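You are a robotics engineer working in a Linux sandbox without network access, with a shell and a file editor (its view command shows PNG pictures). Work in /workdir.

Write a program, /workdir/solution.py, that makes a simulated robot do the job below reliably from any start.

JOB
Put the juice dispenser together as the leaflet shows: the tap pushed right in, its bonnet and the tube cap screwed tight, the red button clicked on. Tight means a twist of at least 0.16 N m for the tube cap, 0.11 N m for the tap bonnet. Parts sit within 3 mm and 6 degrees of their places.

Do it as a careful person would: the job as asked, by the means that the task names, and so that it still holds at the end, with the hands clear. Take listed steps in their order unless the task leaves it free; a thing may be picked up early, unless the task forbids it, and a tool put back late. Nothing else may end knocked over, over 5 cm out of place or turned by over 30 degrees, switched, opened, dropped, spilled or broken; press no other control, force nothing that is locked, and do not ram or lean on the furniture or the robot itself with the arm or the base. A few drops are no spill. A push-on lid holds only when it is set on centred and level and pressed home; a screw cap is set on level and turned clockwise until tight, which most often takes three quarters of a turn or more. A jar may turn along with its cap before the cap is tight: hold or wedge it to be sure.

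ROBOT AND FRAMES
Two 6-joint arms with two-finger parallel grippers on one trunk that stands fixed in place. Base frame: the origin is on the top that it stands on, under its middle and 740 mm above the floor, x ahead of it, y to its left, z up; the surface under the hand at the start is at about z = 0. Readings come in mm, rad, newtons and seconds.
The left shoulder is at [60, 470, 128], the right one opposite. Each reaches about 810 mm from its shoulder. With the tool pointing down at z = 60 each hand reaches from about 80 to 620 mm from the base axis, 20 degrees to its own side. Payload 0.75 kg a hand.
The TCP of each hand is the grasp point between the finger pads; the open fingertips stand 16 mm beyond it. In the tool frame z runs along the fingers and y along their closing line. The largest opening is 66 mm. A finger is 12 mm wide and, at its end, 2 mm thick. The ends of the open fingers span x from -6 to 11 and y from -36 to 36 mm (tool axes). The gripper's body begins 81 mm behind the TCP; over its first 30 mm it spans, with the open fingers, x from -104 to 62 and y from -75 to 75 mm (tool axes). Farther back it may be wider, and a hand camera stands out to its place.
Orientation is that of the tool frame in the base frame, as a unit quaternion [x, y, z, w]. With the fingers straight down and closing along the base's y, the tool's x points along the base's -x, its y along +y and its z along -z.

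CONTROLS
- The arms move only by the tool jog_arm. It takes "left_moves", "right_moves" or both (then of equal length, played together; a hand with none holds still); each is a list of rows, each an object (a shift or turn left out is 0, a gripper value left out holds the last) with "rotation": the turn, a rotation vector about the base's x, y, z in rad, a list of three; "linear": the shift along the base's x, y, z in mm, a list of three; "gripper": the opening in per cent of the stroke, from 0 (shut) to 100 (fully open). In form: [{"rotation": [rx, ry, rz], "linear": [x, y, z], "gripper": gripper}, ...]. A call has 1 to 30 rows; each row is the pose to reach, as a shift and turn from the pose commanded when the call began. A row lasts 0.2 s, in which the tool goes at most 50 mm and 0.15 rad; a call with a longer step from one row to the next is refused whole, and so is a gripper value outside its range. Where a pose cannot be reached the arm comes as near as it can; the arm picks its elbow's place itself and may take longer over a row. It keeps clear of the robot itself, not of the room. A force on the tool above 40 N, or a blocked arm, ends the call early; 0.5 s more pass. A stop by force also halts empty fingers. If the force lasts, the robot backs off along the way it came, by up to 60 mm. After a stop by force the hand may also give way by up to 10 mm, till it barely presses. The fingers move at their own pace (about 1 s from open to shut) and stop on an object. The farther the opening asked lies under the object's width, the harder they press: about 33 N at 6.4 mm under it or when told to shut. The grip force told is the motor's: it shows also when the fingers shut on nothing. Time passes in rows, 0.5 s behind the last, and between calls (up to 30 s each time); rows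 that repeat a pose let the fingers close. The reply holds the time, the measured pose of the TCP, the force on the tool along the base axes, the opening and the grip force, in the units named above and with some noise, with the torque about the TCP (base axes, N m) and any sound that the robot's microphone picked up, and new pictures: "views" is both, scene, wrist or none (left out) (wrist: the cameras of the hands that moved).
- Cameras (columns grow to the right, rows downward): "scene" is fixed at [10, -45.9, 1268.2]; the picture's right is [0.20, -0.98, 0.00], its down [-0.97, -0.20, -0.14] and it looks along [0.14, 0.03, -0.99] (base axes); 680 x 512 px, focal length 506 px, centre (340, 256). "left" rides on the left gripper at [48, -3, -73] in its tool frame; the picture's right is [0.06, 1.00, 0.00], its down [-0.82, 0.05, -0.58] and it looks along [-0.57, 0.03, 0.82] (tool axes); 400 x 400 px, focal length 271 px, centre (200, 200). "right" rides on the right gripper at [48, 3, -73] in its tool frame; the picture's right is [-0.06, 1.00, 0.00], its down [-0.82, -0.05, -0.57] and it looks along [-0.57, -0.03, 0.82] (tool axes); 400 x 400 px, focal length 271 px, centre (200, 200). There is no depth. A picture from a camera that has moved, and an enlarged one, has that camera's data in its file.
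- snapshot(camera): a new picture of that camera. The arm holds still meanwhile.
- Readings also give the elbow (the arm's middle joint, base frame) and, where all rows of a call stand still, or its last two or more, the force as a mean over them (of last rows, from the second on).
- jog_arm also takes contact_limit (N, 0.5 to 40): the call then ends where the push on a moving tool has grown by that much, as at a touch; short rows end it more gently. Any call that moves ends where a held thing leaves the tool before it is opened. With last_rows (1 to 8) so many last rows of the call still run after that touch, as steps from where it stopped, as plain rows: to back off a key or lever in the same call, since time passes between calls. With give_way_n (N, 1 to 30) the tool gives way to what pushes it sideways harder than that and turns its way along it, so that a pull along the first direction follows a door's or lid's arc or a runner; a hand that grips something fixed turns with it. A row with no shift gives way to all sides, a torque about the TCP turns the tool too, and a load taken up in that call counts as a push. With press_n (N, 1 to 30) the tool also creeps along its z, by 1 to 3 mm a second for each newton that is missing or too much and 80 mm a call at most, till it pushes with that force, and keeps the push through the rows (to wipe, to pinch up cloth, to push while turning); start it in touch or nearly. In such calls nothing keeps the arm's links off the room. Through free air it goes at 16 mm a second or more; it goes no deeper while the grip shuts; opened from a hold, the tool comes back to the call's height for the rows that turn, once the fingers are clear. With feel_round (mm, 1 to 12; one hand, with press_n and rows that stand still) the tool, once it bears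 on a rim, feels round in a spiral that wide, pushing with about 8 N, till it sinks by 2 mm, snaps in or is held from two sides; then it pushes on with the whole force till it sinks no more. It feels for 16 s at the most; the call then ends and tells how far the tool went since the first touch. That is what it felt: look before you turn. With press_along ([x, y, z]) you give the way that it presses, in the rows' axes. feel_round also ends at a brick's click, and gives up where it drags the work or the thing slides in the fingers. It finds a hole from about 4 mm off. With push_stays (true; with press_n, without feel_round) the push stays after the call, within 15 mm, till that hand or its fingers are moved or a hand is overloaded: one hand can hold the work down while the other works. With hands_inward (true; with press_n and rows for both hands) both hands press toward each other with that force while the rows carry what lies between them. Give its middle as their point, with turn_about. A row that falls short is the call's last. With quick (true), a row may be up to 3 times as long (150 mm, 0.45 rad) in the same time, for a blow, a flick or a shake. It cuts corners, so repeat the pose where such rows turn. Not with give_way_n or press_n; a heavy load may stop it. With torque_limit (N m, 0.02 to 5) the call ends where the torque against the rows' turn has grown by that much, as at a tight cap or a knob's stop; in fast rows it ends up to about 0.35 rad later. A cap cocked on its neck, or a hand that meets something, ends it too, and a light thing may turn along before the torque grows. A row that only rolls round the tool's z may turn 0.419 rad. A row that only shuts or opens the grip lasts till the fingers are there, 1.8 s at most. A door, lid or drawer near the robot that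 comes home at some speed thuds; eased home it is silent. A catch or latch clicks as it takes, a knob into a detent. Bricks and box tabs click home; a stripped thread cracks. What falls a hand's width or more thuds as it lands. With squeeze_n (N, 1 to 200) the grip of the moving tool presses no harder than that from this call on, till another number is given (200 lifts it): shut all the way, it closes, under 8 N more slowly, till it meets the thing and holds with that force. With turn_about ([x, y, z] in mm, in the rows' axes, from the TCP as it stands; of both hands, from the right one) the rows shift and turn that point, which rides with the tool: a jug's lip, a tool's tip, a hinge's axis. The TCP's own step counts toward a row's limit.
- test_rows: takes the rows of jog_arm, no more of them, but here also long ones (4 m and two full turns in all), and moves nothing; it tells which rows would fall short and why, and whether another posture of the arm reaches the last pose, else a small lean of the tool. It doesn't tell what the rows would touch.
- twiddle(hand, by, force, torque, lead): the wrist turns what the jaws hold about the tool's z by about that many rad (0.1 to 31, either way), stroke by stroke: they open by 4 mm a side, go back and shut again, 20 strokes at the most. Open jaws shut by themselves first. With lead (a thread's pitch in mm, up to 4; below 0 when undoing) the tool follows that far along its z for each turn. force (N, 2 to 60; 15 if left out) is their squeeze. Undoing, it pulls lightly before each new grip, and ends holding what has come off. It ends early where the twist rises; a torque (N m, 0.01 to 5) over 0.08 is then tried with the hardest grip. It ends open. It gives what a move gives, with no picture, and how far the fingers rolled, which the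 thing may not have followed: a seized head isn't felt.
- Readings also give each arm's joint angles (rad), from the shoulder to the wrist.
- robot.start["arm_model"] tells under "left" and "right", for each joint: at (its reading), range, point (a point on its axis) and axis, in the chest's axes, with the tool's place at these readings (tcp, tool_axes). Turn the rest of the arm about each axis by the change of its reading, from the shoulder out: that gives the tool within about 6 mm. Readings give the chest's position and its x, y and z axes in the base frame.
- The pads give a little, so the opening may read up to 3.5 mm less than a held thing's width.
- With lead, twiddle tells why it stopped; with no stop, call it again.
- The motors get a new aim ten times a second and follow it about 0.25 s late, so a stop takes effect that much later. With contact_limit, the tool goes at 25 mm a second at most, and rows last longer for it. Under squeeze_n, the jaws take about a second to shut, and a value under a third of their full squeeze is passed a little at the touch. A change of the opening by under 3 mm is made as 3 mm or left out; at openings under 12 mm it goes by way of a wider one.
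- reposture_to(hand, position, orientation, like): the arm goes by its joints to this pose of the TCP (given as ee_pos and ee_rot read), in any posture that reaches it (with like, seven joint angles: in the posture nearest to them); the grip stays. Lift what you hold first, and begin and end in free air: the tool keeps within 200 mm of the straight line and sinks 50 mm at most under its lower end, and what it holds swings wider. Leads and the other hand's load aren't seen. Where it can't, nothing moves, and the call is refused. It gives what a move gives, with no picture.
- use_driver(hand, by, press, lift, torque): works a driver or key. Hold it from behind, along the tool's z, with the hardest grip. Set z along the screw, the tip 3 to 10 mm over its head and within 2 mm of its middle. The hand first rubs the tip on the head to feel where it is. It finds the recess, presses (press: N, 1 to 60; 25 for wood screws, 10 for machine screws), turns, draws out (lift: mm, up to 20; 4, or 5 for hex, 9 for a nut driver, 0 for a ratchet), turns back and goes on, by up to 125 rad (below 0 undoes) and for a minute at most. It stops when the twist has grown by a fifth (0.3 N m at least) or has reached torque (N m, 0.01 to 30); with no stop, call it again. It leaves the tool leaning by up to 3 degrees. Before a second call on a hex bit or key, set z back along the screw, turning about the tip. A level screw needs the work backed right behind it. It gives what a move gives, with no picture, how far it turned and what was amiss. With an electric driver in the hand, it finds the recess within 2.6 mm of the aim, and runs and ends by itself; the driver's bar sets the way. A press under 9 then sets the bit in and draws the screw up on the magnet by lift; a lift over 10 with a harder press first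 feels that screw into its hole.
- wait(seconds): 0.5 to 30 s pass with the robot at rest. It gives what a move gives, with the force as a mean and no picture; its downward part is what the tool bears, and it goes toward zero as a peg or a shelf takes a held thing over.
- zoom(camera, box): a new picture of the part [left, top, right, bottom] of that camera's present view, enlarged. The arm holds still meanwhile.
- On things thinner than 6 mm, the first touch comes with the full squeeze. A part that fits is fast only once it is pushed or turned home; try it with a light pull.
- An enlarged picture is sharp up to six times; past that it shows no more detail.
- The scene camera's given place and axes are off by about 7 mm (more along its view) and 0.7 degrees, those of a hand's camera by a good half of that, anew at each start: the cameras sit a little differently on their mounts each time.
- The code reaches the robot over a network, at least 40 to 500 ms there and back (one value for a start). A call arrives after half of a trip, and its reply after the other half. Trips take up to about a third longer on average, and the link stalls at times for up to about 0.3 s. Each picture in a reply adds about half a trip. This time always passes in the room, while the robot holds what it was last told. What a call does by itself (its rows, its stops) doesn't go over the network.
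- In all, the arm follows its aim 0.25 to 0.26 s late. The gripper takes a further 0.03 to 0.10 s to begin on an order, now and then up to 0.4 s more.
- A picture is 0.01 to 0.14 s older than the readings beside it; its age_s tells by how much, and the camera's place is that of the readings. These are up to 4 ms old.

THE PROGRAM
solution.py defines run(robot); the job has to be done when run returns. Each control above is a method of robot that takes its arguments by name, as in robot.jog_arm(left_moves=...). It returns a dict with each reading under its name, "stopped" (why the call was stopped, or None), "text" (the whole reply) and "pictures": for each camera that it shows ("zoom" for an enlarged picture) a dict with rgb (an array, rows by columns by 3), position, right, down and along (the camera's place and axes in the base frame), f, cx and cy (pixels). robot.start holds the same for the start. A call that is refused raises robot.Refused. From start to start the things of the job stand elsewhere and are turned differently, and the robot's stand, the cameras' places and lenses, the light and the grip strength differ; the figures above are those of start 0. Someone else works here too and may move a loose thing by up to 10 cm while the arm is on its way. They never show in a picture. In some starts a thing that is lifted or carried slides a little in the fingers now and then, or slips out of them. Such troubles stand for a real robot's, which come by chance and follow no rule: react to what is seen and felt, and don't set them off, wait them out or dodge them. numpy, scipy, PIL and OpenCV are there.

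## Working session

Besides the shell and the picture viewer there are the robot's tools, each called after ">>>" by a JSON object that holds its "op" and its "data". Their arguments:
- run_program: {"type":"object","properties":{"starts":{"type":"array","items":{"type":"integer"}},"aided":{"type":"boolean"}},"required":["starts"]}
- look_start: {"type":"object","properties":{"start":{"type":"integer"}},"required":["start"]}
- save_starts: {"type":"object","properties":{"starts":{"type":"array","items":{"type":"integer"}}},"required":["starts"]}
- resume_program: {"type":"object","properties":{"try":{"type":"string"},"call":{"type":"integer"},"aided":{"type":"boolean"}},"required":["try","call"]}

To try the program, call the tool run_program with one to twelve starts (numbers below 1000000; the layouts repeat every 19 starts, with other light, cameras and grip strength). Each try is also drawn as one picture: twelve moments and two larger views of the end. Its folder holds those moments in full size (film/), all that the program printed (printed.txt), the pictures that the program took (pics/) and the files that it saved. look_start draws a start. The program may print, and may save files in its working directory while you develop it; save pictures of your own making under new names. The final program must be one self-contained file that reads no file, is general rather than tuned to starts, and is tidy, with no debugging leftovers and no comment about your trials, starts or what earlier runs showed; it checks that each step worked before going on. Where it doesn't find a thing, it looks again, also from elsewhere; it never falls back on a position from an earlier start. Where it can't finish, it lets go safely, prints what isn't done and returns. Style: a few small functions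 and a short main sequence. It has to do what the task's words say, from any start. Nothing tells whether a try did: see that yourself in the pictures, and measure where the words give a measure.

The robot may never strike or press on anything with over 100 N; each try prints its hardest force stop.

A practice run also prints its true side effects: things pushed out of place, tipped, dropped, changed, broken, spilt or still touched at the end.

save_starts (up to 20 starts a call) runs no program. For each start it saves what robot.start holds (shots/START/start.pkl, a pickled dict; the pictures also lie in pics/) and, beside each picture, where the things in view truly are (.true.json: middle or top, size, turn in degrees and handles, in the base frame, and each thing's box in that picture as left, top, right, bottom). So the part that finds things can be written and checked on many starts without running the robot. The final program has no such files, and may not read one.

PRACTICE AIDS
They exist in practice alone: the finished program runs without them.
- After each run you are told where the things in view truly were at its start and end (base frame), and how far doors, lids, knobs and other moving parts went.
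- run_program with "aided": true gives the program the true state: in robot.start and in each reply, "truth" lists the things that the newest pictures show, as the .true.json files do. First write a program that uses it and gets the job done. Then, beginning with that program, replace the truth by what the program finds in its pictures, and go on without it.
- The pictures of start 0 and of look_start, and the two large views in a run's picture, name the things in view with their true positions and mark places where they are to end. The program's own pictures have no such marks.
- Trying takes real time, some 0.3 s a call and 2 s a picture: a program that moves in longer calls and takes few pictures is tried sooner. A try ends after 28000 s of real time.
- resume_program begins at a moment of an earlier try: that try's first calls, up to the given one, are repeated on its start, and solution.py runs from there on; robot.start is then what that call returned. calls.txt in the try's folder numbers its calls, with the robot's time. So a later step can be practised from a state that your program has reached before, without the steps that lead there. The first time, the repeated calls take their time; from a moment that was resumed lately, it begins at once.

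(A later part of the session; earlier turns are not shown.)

```bash
cd /workdir; wc -l src/*.py; cat src/d_robot.py
```

```text
  259 src/a_geometry.py
  109 src/b_parts.py
  315 src/c_vision.py
  385 src/d_robot.py
  165 src/e_looking.py
  163 src/f_handling.py
  458 src/g_steps.py
   77 src/h_main.py
 1931 total


# ---------------------------------------------------------------- the arms

FULL_GAP = 66.0
# Cross-sections of a finger: z, lowest x, highest x, inner and outer face beyond the half gap.
FINGER = np.array([(16, -3, 9, 0, 2), (8, -6, 12, 0.5, 5), (0, -8, 14, 1, 8), (-10, -12, 16, 2, 11), (-20, -15, 19, 2.5, 15),
                   (-30, -19, 23, 3, 20), (-40, -23, 27, 4, 25), (-52, -28, 35, 5, 28), (-62, -28, 33, 6, 28),
                   (-72, -20, 25, 6, 28)])
# Spheres (x, y, z, radius) that stand for the gripper's body and its cameras.
GRIPPER = np.array([(x, y, z, 10) for x in (-10, 14) for y in range(-68, 69, 17) for z in (-88, -98)]
                   + [(35, 0, -90, 8), (53, 0, -90, 17), (-50, 0, -128, 15), (-8, 0, -122, 36), (-8, 0, -160, 38), (0, 0, -200, 42)]
                   + [(x, y, z, 19) for x, z in ((-97, -119), (-80, -124)) for y in (-12, 12)], float)
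COARSE = np.r_[0:8 * len(FINGER):7, -len(GRIPPER) - 14:0]
# The room around its own base that an arm keeps out of.
ARM_BASE = [Tube(116, -128, -44), Tube(55, -128, 50)]
PLAY = np.array([0.1] * 3 + [0.008] * 3)
# How far each joint trails its command: by friction, and by more friction and sag for each mm of the hand's lever.
FRICTION = np.radians([0.08, 0.05, 0.08, 0.23, 0.25, 0.12])
LOADED_FRICTION = np.radians([0, 0.00145, 0.0011, 0, 0, 0])
SAG = np.radians([0, 0.0023, 0.0017, 0.0046, 0.002, 0])


def lags(side, q):
    """The sag of each joint, and half the dead band that friction leaves between its command and its reading."""
    frames = chain(side, q)
    hand = (frames[4] + frames[6])[..., :3, 3] / 2
    levers = np.stack([np.cross(frames[j][..., :3, axis], hand - frames[j][..., :3, 3])[..., Z] * (-side if axis == Z else 1)
                       for j, axis in enumerate(AXES)], -1)
    return SAG * levers, FRICTION + LOADED_FRICTION * np.abs(levers)


def finger_corners(gap, side, grow=0.0):
    """Corners of one finger in the tool frame, four for each cross-section."""
    return np.array([[(x, side * (gap / 2 + y), z + grow) for x in (x0 - grow, x1 + grow) for y in (y0 - grow, y1 + grow)]
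                     for z, x0, x1, y0, y1 in FINGER])


class Arm:
    """One arm. Its methods take true poses and make up for calibration errors and joint friction."""

    def __init__(self, cell, name, side):
        self.cell, self.name, self.side = cell, name, side
        self.held, self.grip, self.way_out, self.balked = None, None, UP, []
        self.read(cell.robot.start)
        self.bias = np.zeros(3)
        self.command = self.aim(self.q)
        self.lens = View(cell.robot.start['pictures'][name], self)

    def read(self, reply):
        self.reading = shift(*reply[self.name + '_ee_pos'])
        self.reading[:3, :3] = Rotation.from_quat(reply[self.name + '_ee_rot']).as_matrix()
        self.gap, self.force = reply[self.name + '_finger_gap'], np.array(reply[self.name + '_contact_force'])
        self.moment = np.array(reply[self.name + '_moment'])
        exact, told = joints_for(self.side, self.reading), np.delete(reply[self.name + '_joint angles'], 2)
        self.q = exact if np.abs(exact - told).max() < 0.5 else told

    def aim(self, q, ways=0):
        """The command that brings the readings to this posture, with the joints turning in these directions."""
        sag, band = lags(self.side, q)
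        return shift(*self.bias) @ chain(self.side, q + sag + ways * band)[-1]

    @property
    def joints(self):
        return self.q + self.cell.survey.offsets(self.side)

    @property
    def pose(self):
        return chain(self.side, self.joints)[-1]

    @property
    def load(self):
        return self.held and (self.held, self.grip)

    @property
    def point(self):
        """The working point in the tool frame: the origin of what is held, else the TCP."""
        return shift(*self.grip[:3, 3]) if self.held else np.eye(4)

    @property
    def other(self):
        return next(arm for arm in self.cell.arms if arm is not self)

    def spheres(self, q, gap):
        """Centres and radii of spheres that fill the arm, for one posture or many."""
        frames = chain(self.side, q)
        fingers = np.concatenate([finger_corners(gap, side).reshape(-1, 3) for side in (-1, 1)])
        shoulder, elbow, wrist = (frames[j][..., None, :3, 3] for j in (1, 2, 4))
        share = np.linspace(0, 1, 7)[:, None]
        centres = [apply(frames[-1], np.r_[fingers, GRIPPER[:, :3]]),
                   elbow + share * (wrist - elbow), elbow + 0.55 * share * (shoulder - elbow)]
        return np.concatenate(centres, -2), np.r_[np.zeros(len(fingers)), GRIPPER[:, 3], [38] * 7, [48] * 7]

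    def room_beside(self, q, other_q):
        """The room between this arm and the other one, less the margin that the robot insists on."""
        (own, radii), (others, sizes) = self.spheres(q, FULL_GAP), self.other.spheres(other_q, self.other.gap)
        gaps = norm(own[..., COARSE, None, :] - others[..., None, COARSE, :], axis=-1) - radii[COARSE, None] - sizes[COARSE]
        return gaps.min((-1, -2)) - 15

    def rows(self, poses):
        base = self.command
        return [{'linear': (pose[:3, 3] - base[:3, 3]).tolist(), 'rotation': to_vector(pose @ inv(base))[3:].tolist()}
                for pose in poses]

    def jog(self, poses, gap=None):
        """Commands poses as the motors read them; tells whether they were all within reach."""
        poses = [step for a, b in zip([self.command, *poses], poses) for step in between(a, b, 45, 0.14)]
        for first in range(0, len(poses), 30):
            batch = poses[first:first + 30]
            rows = self.rows(batch)
            if gap is not None:
                rows[0]['gripper'] = float(np.clip(100 * gap / FULL_GAP, 0, 100))
            reply = self.cell.call('jog_arm', **{self.name + '_moves': rows})
            if reply.get('stopped') or 'out of reach' in reply['text']:
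                self.command = self.aim(self.q)
                if reply.get('stopped'):
                    raise Trouble(reply['stopped'])
                return False
            self.command = batch[-1]
        return True

    def follow(self, path, pace=35, gap=None):
        """Goes through postures in free air, and learns from how far it ends beside the last one."""
        anchor, ways, poses = self.q, np.zeros(6), []
        for goal in np.array(path) - self.cell.survey.offsets(self.side):
            goal = np.where(np.abs(goal - anchor) > 0.0008, goal, anchor)
            ways = np.where(goal != anchor, np.sign(goal - anchor), ways)
            probe = chain(self.side, np.linspace(anchor, goal, 9))[-1]
            length, angle = np.max([apart(a, b) for a, b in zip(probe, probe[1:])], axis=0) * 8
            count = int(max(length / pace, angle / min(0.1, pace / 150))) + 1
            poses += list(self.aim(np.linspace(anchor, goal, count + 1)[1:], ways))
            anchor = goal
        if self.jog(poses + poses[-1:], gap):
            self.bias += np.clip(0.5 * (chain(self.side, anchor)[-1] - self.reading)[:3, 3], -3, 3)

    def glide(self, goal, pace=12):
        """Moves the tool on a straight line through free air."""
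        path = joints_for(self.side, np.array(between(self.pose, goal, pace, 0.08)))
        if np.isnan(path).any() or np.abs(np.diff(np.r_[[self.joints], path], axis=0)).max() > 1:
            raise Trouble(f'the {self.name} arm cannot go straight to its goal')
        self.follow(path, 1.3 * pace)

    def error(self, goal):
        """The shift and the turn, about the base's axes, that would take the tool's working point to the goal."""
        return np.r_[((goal - self.pose) @ self.point)[:3, 3], to_vector(goal @ inv(self.pose))[3:]]

    def corrected(self, motion):
        """The command with its working point shifted and turned."""
        return nudged(self.command @ self.point, motion) @ inv(self.point)

    def settle(self, goal, tolerance=(0.6, 0.6, 1.5)):
        """Creeps up to a pose, till it is within the tolerances along the base's axes."""
        tolerance = np.r_[tolerance, [0.015] * 3]
        for attempt in range(12):
            error = self.error(goal)
            if (np.abs(error) < tolerance * (1 + attempt / 10)).all():
                break
            if not self.jog([self.corrected(0.8 * (error - error.clip(-PLAY, PLAY)))]):
                break

    def steer(self, goal, way, step):
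        """Advances the command by a step along the way, and toward the line through the goal."""
        error = self.error(goal)
        error[:3] -= error[:3] @ way * way
        return self.jog([self.corrected(0.7 * (error - error.clip(-PLAY, PLAY)) + np.r_[step * way, 0, 0, 0])])

    def slide(self, goal, way):
        """Advances the command by as much as the goal lies ahead, which presses only lightly on what is in the way."""
        ahead = self.error(goal)[:3] @ way
        for _ in range(int(np.ceil(ahead / 4))):
            self.steer(goal, way, ahead / np.ceil(ahead / 4))

    def push(self, goal, way, force, beyond):
        """Presses on along the line through the goal till the force is met, something snaps or the goal is well passed."""
        for _ in range(60):
            missing = force + self.force @ way
            if missing < 0 or self.error(goal)[:3] @ way < -beyond or self.cell.snapped:
                break
            if not self.steer(goal, way, np.clip(0.4 * missing, 2.5, 6)):
                break

    def bear(self, last, goal, force=None):
        """Takes what is gripped from one pose to the next, pressing along the tool if a force is given."""
        error, axis = self.error(last).reshape(2, 3), goal[:3, Z]
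        deeper = error[0] @ axis
        error = 0.5 * (error - np.outer(error @ axis, axis))
        if force:
            error[0] += axis * np.clip(min(0.2 * (force + self.force @ axis), deeper + 9), -2, 2)
        self.jog([self.corrected(error.ravel()) @ inv(last) @ goal] * 3)

    def twist(self, readings=1):
        """The torque against turning clockwise, as a mean of so many readings."""
        moments = [self.moment]
        while len(moments) < readings:
            self.cell.call('wait', seconds=0.5)
            moments.append(self.moment)
        return -np.mean(moments, axis=0) @ self.pose[:3, Z]

    def relax(self):
        """Takes the strain off the joints without moving."""
        self.jog(between(self.command, self.aim(self.q), 6, 0.03))

    def set_gap(self, gap):
        self.jog([self.command], gap)


# ---------------------------------------------------------------- the workplace

# What may have become of a grip: how far the thing has slid, how much it has moved besides, and how unlikely that is.
SLIDES = (0, 0.05, 0), (0, 1, 0.03), (3, 2, 0.07), (8, 2, 0.09), (13, 2, 0.1), (18, 2, 0.11)


class Thing:
    """A thing with its pose, its place in the survey, and the thing that it sits in."""

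    def __init__(self, name):
        self.name, self.model, self.handle = name, MODELS[name], HANDLES.get(name)
        self.round = name in HANDLES and len(self.handle.turns) > 2
        self.pose = self.place = self.base = None


class Cell:
    """The robot, what it knows about the things, and ways to look and to move among them."""

    def __init__(self, robot):
        self.robot, self.survey = robot, Survey()
        self.things = {name: Thing(name) for name in MODELS}
        self.things['pole'].pose = self.things['clutter'].pose = np.eye(4)
        self.arms = self.left, self.right = Arm(self, 'left', 1), Arm(self, 'right', -1)
        self.random, self.snapped, self.focus = np.random.default_rng(0), False, None

    def call(self, control, **arguments):
        try:
            reply = getattr(self.robot, control)(**arguments)
        except self.robot.Refused as refusal:
            raise Trouble(f'refused: {refusal}') from None
        for arm in self.arms:
            if arm.name + '_ee_pos' in reply:
                arm.read(reply)
            if arm.held:
                arm.held.pose = arm.pose @ arm.grip
        self.snapped = 'snap' in reply['text'].partition('heard')[2]
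        return reply

    def put(self, thing, pose):
        """Notes a thing's new pose; what sits in it goes along."""
        if thing.round:
            pose = pose @ turn(Z, -heading(pose))
        for other in self.things.values():
            if other.base is thing and thing.pose is not None:
                self.put(other, pose @ inv(thing.pose) @ other.pose)
        thing.pose = pose

    def expect(self, thing, pose, covariance):
        """Notes that a thing now rests about there."""
        self.put(thing, pose)
        thing.place = self.survey.add_place(pose, covariance)

    def hand_view(self, arm, point=None, zoom=1):
        """A new picture from the hand with the fingers masked, which may be enlarged about a point."""
        lens, mount = arm.lens, self.survey.mount(arm.lens.stance)
        if zoom == 1:
            view = arm.lens = View(self.call('snapshot', camera=arm.name)['pictures'][arm.name], arm)
        else:
            half = lens.size / 2 / zoom
            middle = np.clip(lens.pixels(apply(inv(arm.pose @ mount), point)), half, lens.size - half)
            box = np.r_[middle - half, middle + half].astype(int).tolist()
            view = View(self.call('zoom', camera=arm.name, box=box)['pictures']['zoom'], arm)
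        for side in -1, 1:
            corners = apply(inv(mount), finger_corners(arm.gap, side, 1.2))
            for a, b in zip(corners[:8], corners[1:]):
                view.cover(np.r_[a, b])
        return view

    def known(self, but=()):
        return [thing for thing in self.things.values() if thing.pose is not None and thing not in but]

    def in_view(self, view, thing, pose):
        """The share of a thing that the view would show at this pose; notes in the view what stands in the way."""
        into = inv(self.survey.camera(view.stance)[0])
        view.blockers = [(other.model, into @ other.pose) for other in self.known(but=[thing, self.things['clutter']])]
        return view.shows(apply(into @ pose, SURFACE[thing.name])).mean()

    def match(self, view, thing, guess, covariance):
        self.in_view(view, thing, np.eye(4))
        return best_fit(view, thing.model, guess, covariance)

    def sight(self, view, thing, least=0.4):
        """Measures a resting thing in a view; tells whether it was there."""
        fit = self.match(view, thing, *self.survey.predict(view.stance, thing.place))
        if fit.score < least * CLARITY.get(thing.name, 1) or fit.surprise > 6:
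            return False
        self.survey.sightings.append((view.stance, thing.place, fit))
        self.survey.solve()
        self.put(thing, self.survey.camera(view.stance)[0] @ fit.pose)
        return True

    def sight_held(self, view, arm, least=0.35):
        """Measures how the held thing sits in the fingers, where it may have slid down; tells whether it was there."""
        mount, carry = self.survey.mount(view.stance), adjoint(inv(arm.grip) @ shift(z=10))
        play = carry @ np.diag(np.square([1, 0.7, 1, 0.008, 0.05, 0.015])) @ carry.T
        down = -arm.pose[Z, :3] * (1, 0, 1)
        fits = {self.match(view, arm.held, inv(mount) @ shift(*slid * down) @ arm.grip, play * size ** 2): doubt
                for slid, size, doubt in SLIDES}
        fit = max(fits, key=lambda fit: fit.score - fits[fit] * CLARITY.get(arm.held.name, 1))
        if fit.score < least * CLARITY.get(arm.held.name, 1):
            return False
        arm.grip = mount @ fit.pose
        arm.held.pose = arm.pose @ arm.grip
        return True

    def clearance(self, arm, q, gap=None, but=(), load=None):
        """The least distance from the arm, and from a load (thing, grip), to everything else."""
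        gap = arm.gap if gap is None else gap
        centres, radii = arm.spheres(q, gap)
        room = np.min(centres[..., Z] - radii + 15 * (radii == 0), axis=-1)
        for places, spare in (centres, 10), (arm.spheres(q - self.survey.offsets(arm.side), gap)[0], 0):
            room = np.minimum(room, np.min((distance(ARM_BASE, shift(*SHOULDER[arm.side]), places) - radii)[..., :-14], -1) + spare)
        if load:
            points = apply(load[1], SURFACE[load[0].name])
            centres = np.concatenate([centres, apply(chain(arm.side, q)[-1], points)], -2)
            radii, but = np.r_[radii, np.zeros(len(points))], [*but, load[0]]
            room = np.minimum(room, np.min(centres[..., -len(points):, Z], axis=-1))
        for thing in self.known(but):
            near = norm(centres[..., :2] - thing.pose[:2, 3], axis=-1) - radii < EXTENT[thing.name] + 40
            if near.any():
                gaps = np.full(near.shape, 40.0)
                gaps[near] = distance(thing.model, thing.pose, centres[near]) - np.broadcast_to(radii, near.shape)[near]
                room = np.minimum(room, gaps.min(-1))
        return np.minimum(room, arm.room_beside(q, arm.other.joints))

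    def waypoints(self, arm, ends):
        """Random postures: above and behind the two ends, between them, and drawn back toward the shoulder."""
        exits = np.repeat(chain(arm.side, ends)[-1], 30, axis=0)
        ways = UP + self.random.normal(0, 0.4, (60, 3)) - self.random.uniform(0, 1, (60, 1)) * exits[:, :3, Z]
        exits[:, :3, 3] += ways * self.random.uniform(15, 90, (60, 1))
        share, back, fold, scatter = self.random.uniform((-0.4, -0.1, -0.5, 0), (1.4, 1, 0.9, 0.8), (400, 4)).T
        nodes = ends[0] + share.clip(0, 1)[:, None] * (ends[1] - ends[0]) + self.random.normal(size=(400, 6)) * scatter[:, None] ** 3
        nodes[:, [1, 2, 4]] += np.c_[-back, fold, back - fold] * np.sqrt(scatter)[:, None]
        exits = joints_for(arm.side, exits)
        return np.r_[[REST], exits[slack(exits) > 0], nodes.clip(LOWEST, HIGHEST)]

    def route(self, arm, goal, gap, margin):
        """The shortest chain of postures to the goal that keeps the margin, if a random roadmap holds one."""
        ends, load = np.array([arm.joints, goal]), arm.load
        tips, rooms = chain(arm.side, ends)[-1][:, :3, 3], self.clearance(arm, ends, gap, load=load) - 2

        def clear(q):
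            needed = rooms + margin / 90 * norm(chain(arm.side, q)[-1][:, None, :3, 3] - tips, axis=2)
            return self.clearance(arm, q, gap, load=load) > np.minimum(needed.min(1), margin)

        def passable(a, b):
            return clear(np.linspace(a, b, int(np.abs(b - a).max() / 0.04) + 2)).all()

        if passable(*ends):
            return [goal]
        nodes = self.waypoints(arm, ends)
        nodes = np.r_[ends, nodes[clear(nodes)][:180]]
        costs, tested = norm((nodes[:, None] - nodes) * (1, 1, 1, 0.7, 0.7, 0.3), axis=2) ** 2 + 0.05, set()
        for _ in range(150):
            before, way = dijkstra(costs, indices=1, return_predecessors=True)[1], [0]
            while way[-1] != 1 and before[0] >= 0:
                way.append(before[way[-1]])
            edges = list(zip(way, way[1:]))
            for a, b in set(edges) - tested:
                tested |= {(a, b), (b, a)}
                if not passable(nodes[a], nodes[b]):
                    costs[a, b] = costs[b, a] = np.inf
            if all(np.isfinite(costs[edge]) for edge in edges):
                path = []
                while len(way) > 1:
                    way = way[next(k for k in range(len(way) - 1, 0, -1) if k == 1 or passable(nodes[way[0]], nodes[way[k]])):]
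                    path.append(nodes[way[0]])
                return path

    def travel(self, arm, goal, gap=None):
        """Takes the arm to a posture, or to a pose, through free air."""
        q = goal if goal.ndim == 1 else joints_for(arm.side, goal)
        if slack(q) < -0.1:
            raise Trouble(f'the {arm.name} arm cannot reach its goal')
        path = next(filter(None, (self.route(arm, q, max(arm.gap, gap or 0), margin) for margin in (22, 16, 12, 8))), None)
        if not path:
            raise Trouble(f'the {arm.name} arm finds no free way')
        arm.way_out = UP
        arm.follow(path, 25 if arm.held else 35, gap=gap)
```

```bash
cd /workdir; cat src/f_handling.py
```

```text
# ---------------------------------------------------------------- picking up and putting down

LIFT = np.array([30 * UP, 60 * UP])
# A way to carry a thing: its effort, the arm, the tool's pose on the thing, and the thing's turn at the goal.
Plan = namedtuple('Plan', 'cost arm grasp spin')


def opening(thing, extra):
    return min(FULL_GAP, max(thing.handle.width + extra, 16))


def effort(cell, arm, poses, offsets, gap, but=(), load=None):
    """How awkward it is to be at each pose and at these offsets from it; infinite where it cannot be."""
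    q = joints_for(arm.side, np.stack([poses] + [shift(*offset) @ poses for offset in offsets], 1))
    free = slack(q).min(1)
    free[np.abs(q - q[:, :1]).max((1, 2)) > 1] = -1
    cost, ok = np.full(len(poses), np.inf), free > 0
    if ok.any():
        room = cell.clearance(arm, q[ok], gap, but, load).min(1)
        cost[ok] = (np.where(room > 0, 0.08 * np.maximum(15 - room, 0), np.inf)
                    + 4 * np.maximum(0.35 - free[ok], 0) + 0.1 * np.abs(q[ok, 0, 5]))
    return cost + sum(3 * (norm(q[:, 0] - posture, axis=1) < 0.5) for posture in arm.balked)


def best_turn(cell, arm, thing, pose, grasps, offsets, gap):
    """For each grasp the least effort with the thing at this pose, and the turn of the thing that gives it."""
    spins = thing.handle.turns
    cost = effort(cell, arm, ((pose @ spins)[None] @ grasps[:, None]).reshape(-1, 4, 4), offsets, gap, [thing])
    cost = cost.reshape(len(grasps), -1)
    return cost.min(1), spins[cost.argmin(1)]


def plan_carry(cell, arm, thing, start, goal, offsets):
    """How the arm best takes the thing from one pose to another."""
    grasps, extra = thing.handle.grasps, 22
    if apart(start, goal)[0] < 20:
        start, extra = shift(*(goal - start)[:3, 3]) @ start, 2
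    take, firsts = best_turn(cell, arm, thing, start, grasps, LIFT, opening(thing, extra))
    bring, lasts = best_turn(cell, arm, thing, goal, grasps, offsets, opening(thing, 4))
    lean, slant = (np.arccos((-(start @ grasps)[:, Z, :3] @ way).clip(-1, 1)) for way in (UP, FREE_SIGHT))
    cost = take + bring + 2 * lean + slant + 0.01 * np.abs(grasps[:, X, 3])
    k = cost.argmin()
    return Plan(cost[k], arm, firsts[k] @ grasps[k], lasts[k] @ inv(firsts[k]))


def best_carry(cell, thing, start, goal, offsets, arms=None):
    return min((plan_carry(cell, arm, thing, start, goal, offsets) for arm in arms or cell.arms), key=lambda plan: plan.cost)


def spot(cell, arm, thing):
    """Measures a resting thing from where the hand is, allowing for its having shifted."""
    cell.focus = thing
    cell.expect(thing, thing.pose, on_table(thing.pose, 6, 0.12))
    if not cell.sight(cell.hand_view(arm), thing):
        raise Trouble(f'the {thing.name} is not where it was')


def check_hold(cell, view, arm):
    if arm.gap < arm.held.handle.width - 6 or not cell.sight_held(view, arm):
        raise Trouble(f'the {arm.held.name} is not properly in the hand')


def pick(cell, arm, thing, grasp):
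    """Closes in on the thing by sight, grips it and lifts it."""
    cramped = cell.clearance(arm, joints_for(arm.side, thing.pose @ grasp), opening(thing, 22), [thing]) < 0
    cell.travel(arm, shift(z=60) @ thing.pose @ grasp, opening(thing, 10 if cramped else 22))
    for height in 25, 0:
        spot(cell, arm, thing)
        arm.glide(shift(z=height + 5) @ thing.pose @ grasp)
        arm.settle(shift(z=height) @ thing.pose @ grasp, (1.5, 1.5, 6) if height else (0.8, 0.8, 1.2))
    if apart(arm.pose, thing.pose @ grasp)[0] > 4:
        arm.balked.append(arm.joints)
        raise Trouble(f'the {arm.name} hand does not get down to the {thing.name}')
    grip = inv(arm.pose) @ thing.pose
    arm.set_gap(0)
    arm.held, arm.grip, thing.base = thing, grip, None
    arm.glide(shift(z=40) @ arm.pose)
    check_hold(cell, cell.hand_view(arm), arm)


def release(cell, arm, height):
    """Opens the fingers a little and draws them off."""
    thing = arm.held
    arm.relax()
    arm.held = None
    arm.set_gap(opening(thing, 10))
    cell.expect(thing, thing.pose, spread(2, 1.5, 0.02, 0.03))
    arm.glide(shift(*height * arm.way_out) @ arm.pose)


def put_down(cell, arm, pose):
    """Sets the held thing on the table."""
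    thing = arm.held
    cell.travel(arm, shift(z=35) @ pose @ inv(arm.grip))
    check_hold(cell, cell.hand_view(arm), arm)
    tool = pose @ inv(arm.grip)
    arm.glide(shift(z=8) @ tool, 6)
    arm.slide(shift(z=1) @ tool, -UP)
    arm.push(tool, -UP, arm.force[Z] + 4, 5)
    release(cell, arm, 50)
    cell.put(thing, pose)
    spot(cell, arm, thing)
    cell.travel(arm, REST)


def free_poses(cell, thing, remoteness, keep_off=()):
    """Poses in which the thing could rest on the table, at spots that are well clear and not remote."""
    spots = table_grid([(80, -400), (500, 401)], 20).reshape(-1, 3)
    obstacles = [(other.model, other.pose) for other in cell.known(but=[thing])] + list(keep_off)
    obstacles += [(ARM_BASE, shift(*shoulder)) for shoulder in SHOULDER.values()]
    room = np.min([distance(model, pose, spots + 5 * UP) for model, pose in obstacles], axis=0) - EXTENT[thing.name]
    cost = np.where(room > 35, remoteness(spots) - np.minimum(room, 90), np.inf)
    lying = LOOKS[thing.name][0] if thing.name in LOOKS else turns(1)
    lying = lying[lying[:, Z, :3] @ thing.pose[Z, :3] > min(0.5, (lying[:, Z, :3] @ thing.pose[Z, :3]).max() - 0.01)]
    for _ in range(6):
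        if np.isfinite(cost.min()):
            spot = spots[cost.argmin()]
            cost[norm(spots - spot, axis=1) < 45] = np.inf
            yield from shift(*spot) @ lying[::max(1, len(lying) // 9)]


def move(cell, thing, choices):
    """Takes a thing to the best of several places on the table, each given after the effort that it will cause later."""
    for thing.handle in [HANDLES[thing.name]] + TAP_ENDS * (thing.name == 'tap'):
        least, best = np.inf, None
        for later, pose in sorted(choices, key=lambda choice: choice[0]):
            if later + 1 < least:
                plan = best_carry(cell, thing, thing.pose, pose, LIFT)
                if plan.cost + later < least:
                    least, best, goal = plan.cost + later, plan, pose @ plan.spin
        if best:
            pick(cell, best.arm, thing, best.grasp)
            return put_down(cell, best.arm, goal)
    raise Trouble(f'no arm can move the {thing.name} as needed')


def move_aside(cell, thing, keep_off):
    """Takes a loose thing to a free spot nearby that is clear of the given bodies."""
    poses = free_poses(cell, thing, lambda spots: norm(spots - thing.pose[:3, 3], axis=1), keep_off)
    move(cell, thing, [(apart(pose, thing.pose)[0] / 150, pose) for pose in poses])


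def lay_by(cell, arm):
    """Sets the held thing on a free spot in front of the arm."""
    thing, handy = arm.held, np.array([260, 240 * arm.side, 0])
    poses = np.array([pose @ spin for pose in free_poses(cell, thing, lambda spots: norm(spots - handy, axis=1))
                      for spin in thing.handle.turns])
    put_down(cell, arm, poses[effort(cell, arm, poses @ inv(arm.grip), LIFT, opening(thing, 10), [thing]).argmin()])


def fetch(cell, thing, goal, offsets, arms):
    """Picks the thing up with the arm that brings it to the goal best, after laying it within that arm's reach."""
    for _ in range(3):
        thing.handle = HANDLES[thing.name]
        plan = best_carry(cell, thing, thing.pose, goal, offsets, arms)
        if np.isfinite(plan.cost):
            pick(cell, plan.arm, thing, plan.grasp)
            return plan
        poses = free_poses(cell, thing, lambda spots: np.hypot(spots[:, X] - 140, np.abs(spots[:, Y]) + 300))
        move(cell, thing, [(best_carry(cell, thing, pose, goal, offsets, arms).cost, pose) for pose in poses])
    raise Trouble(f'no arm can bring the {thing.name} to its place')
```

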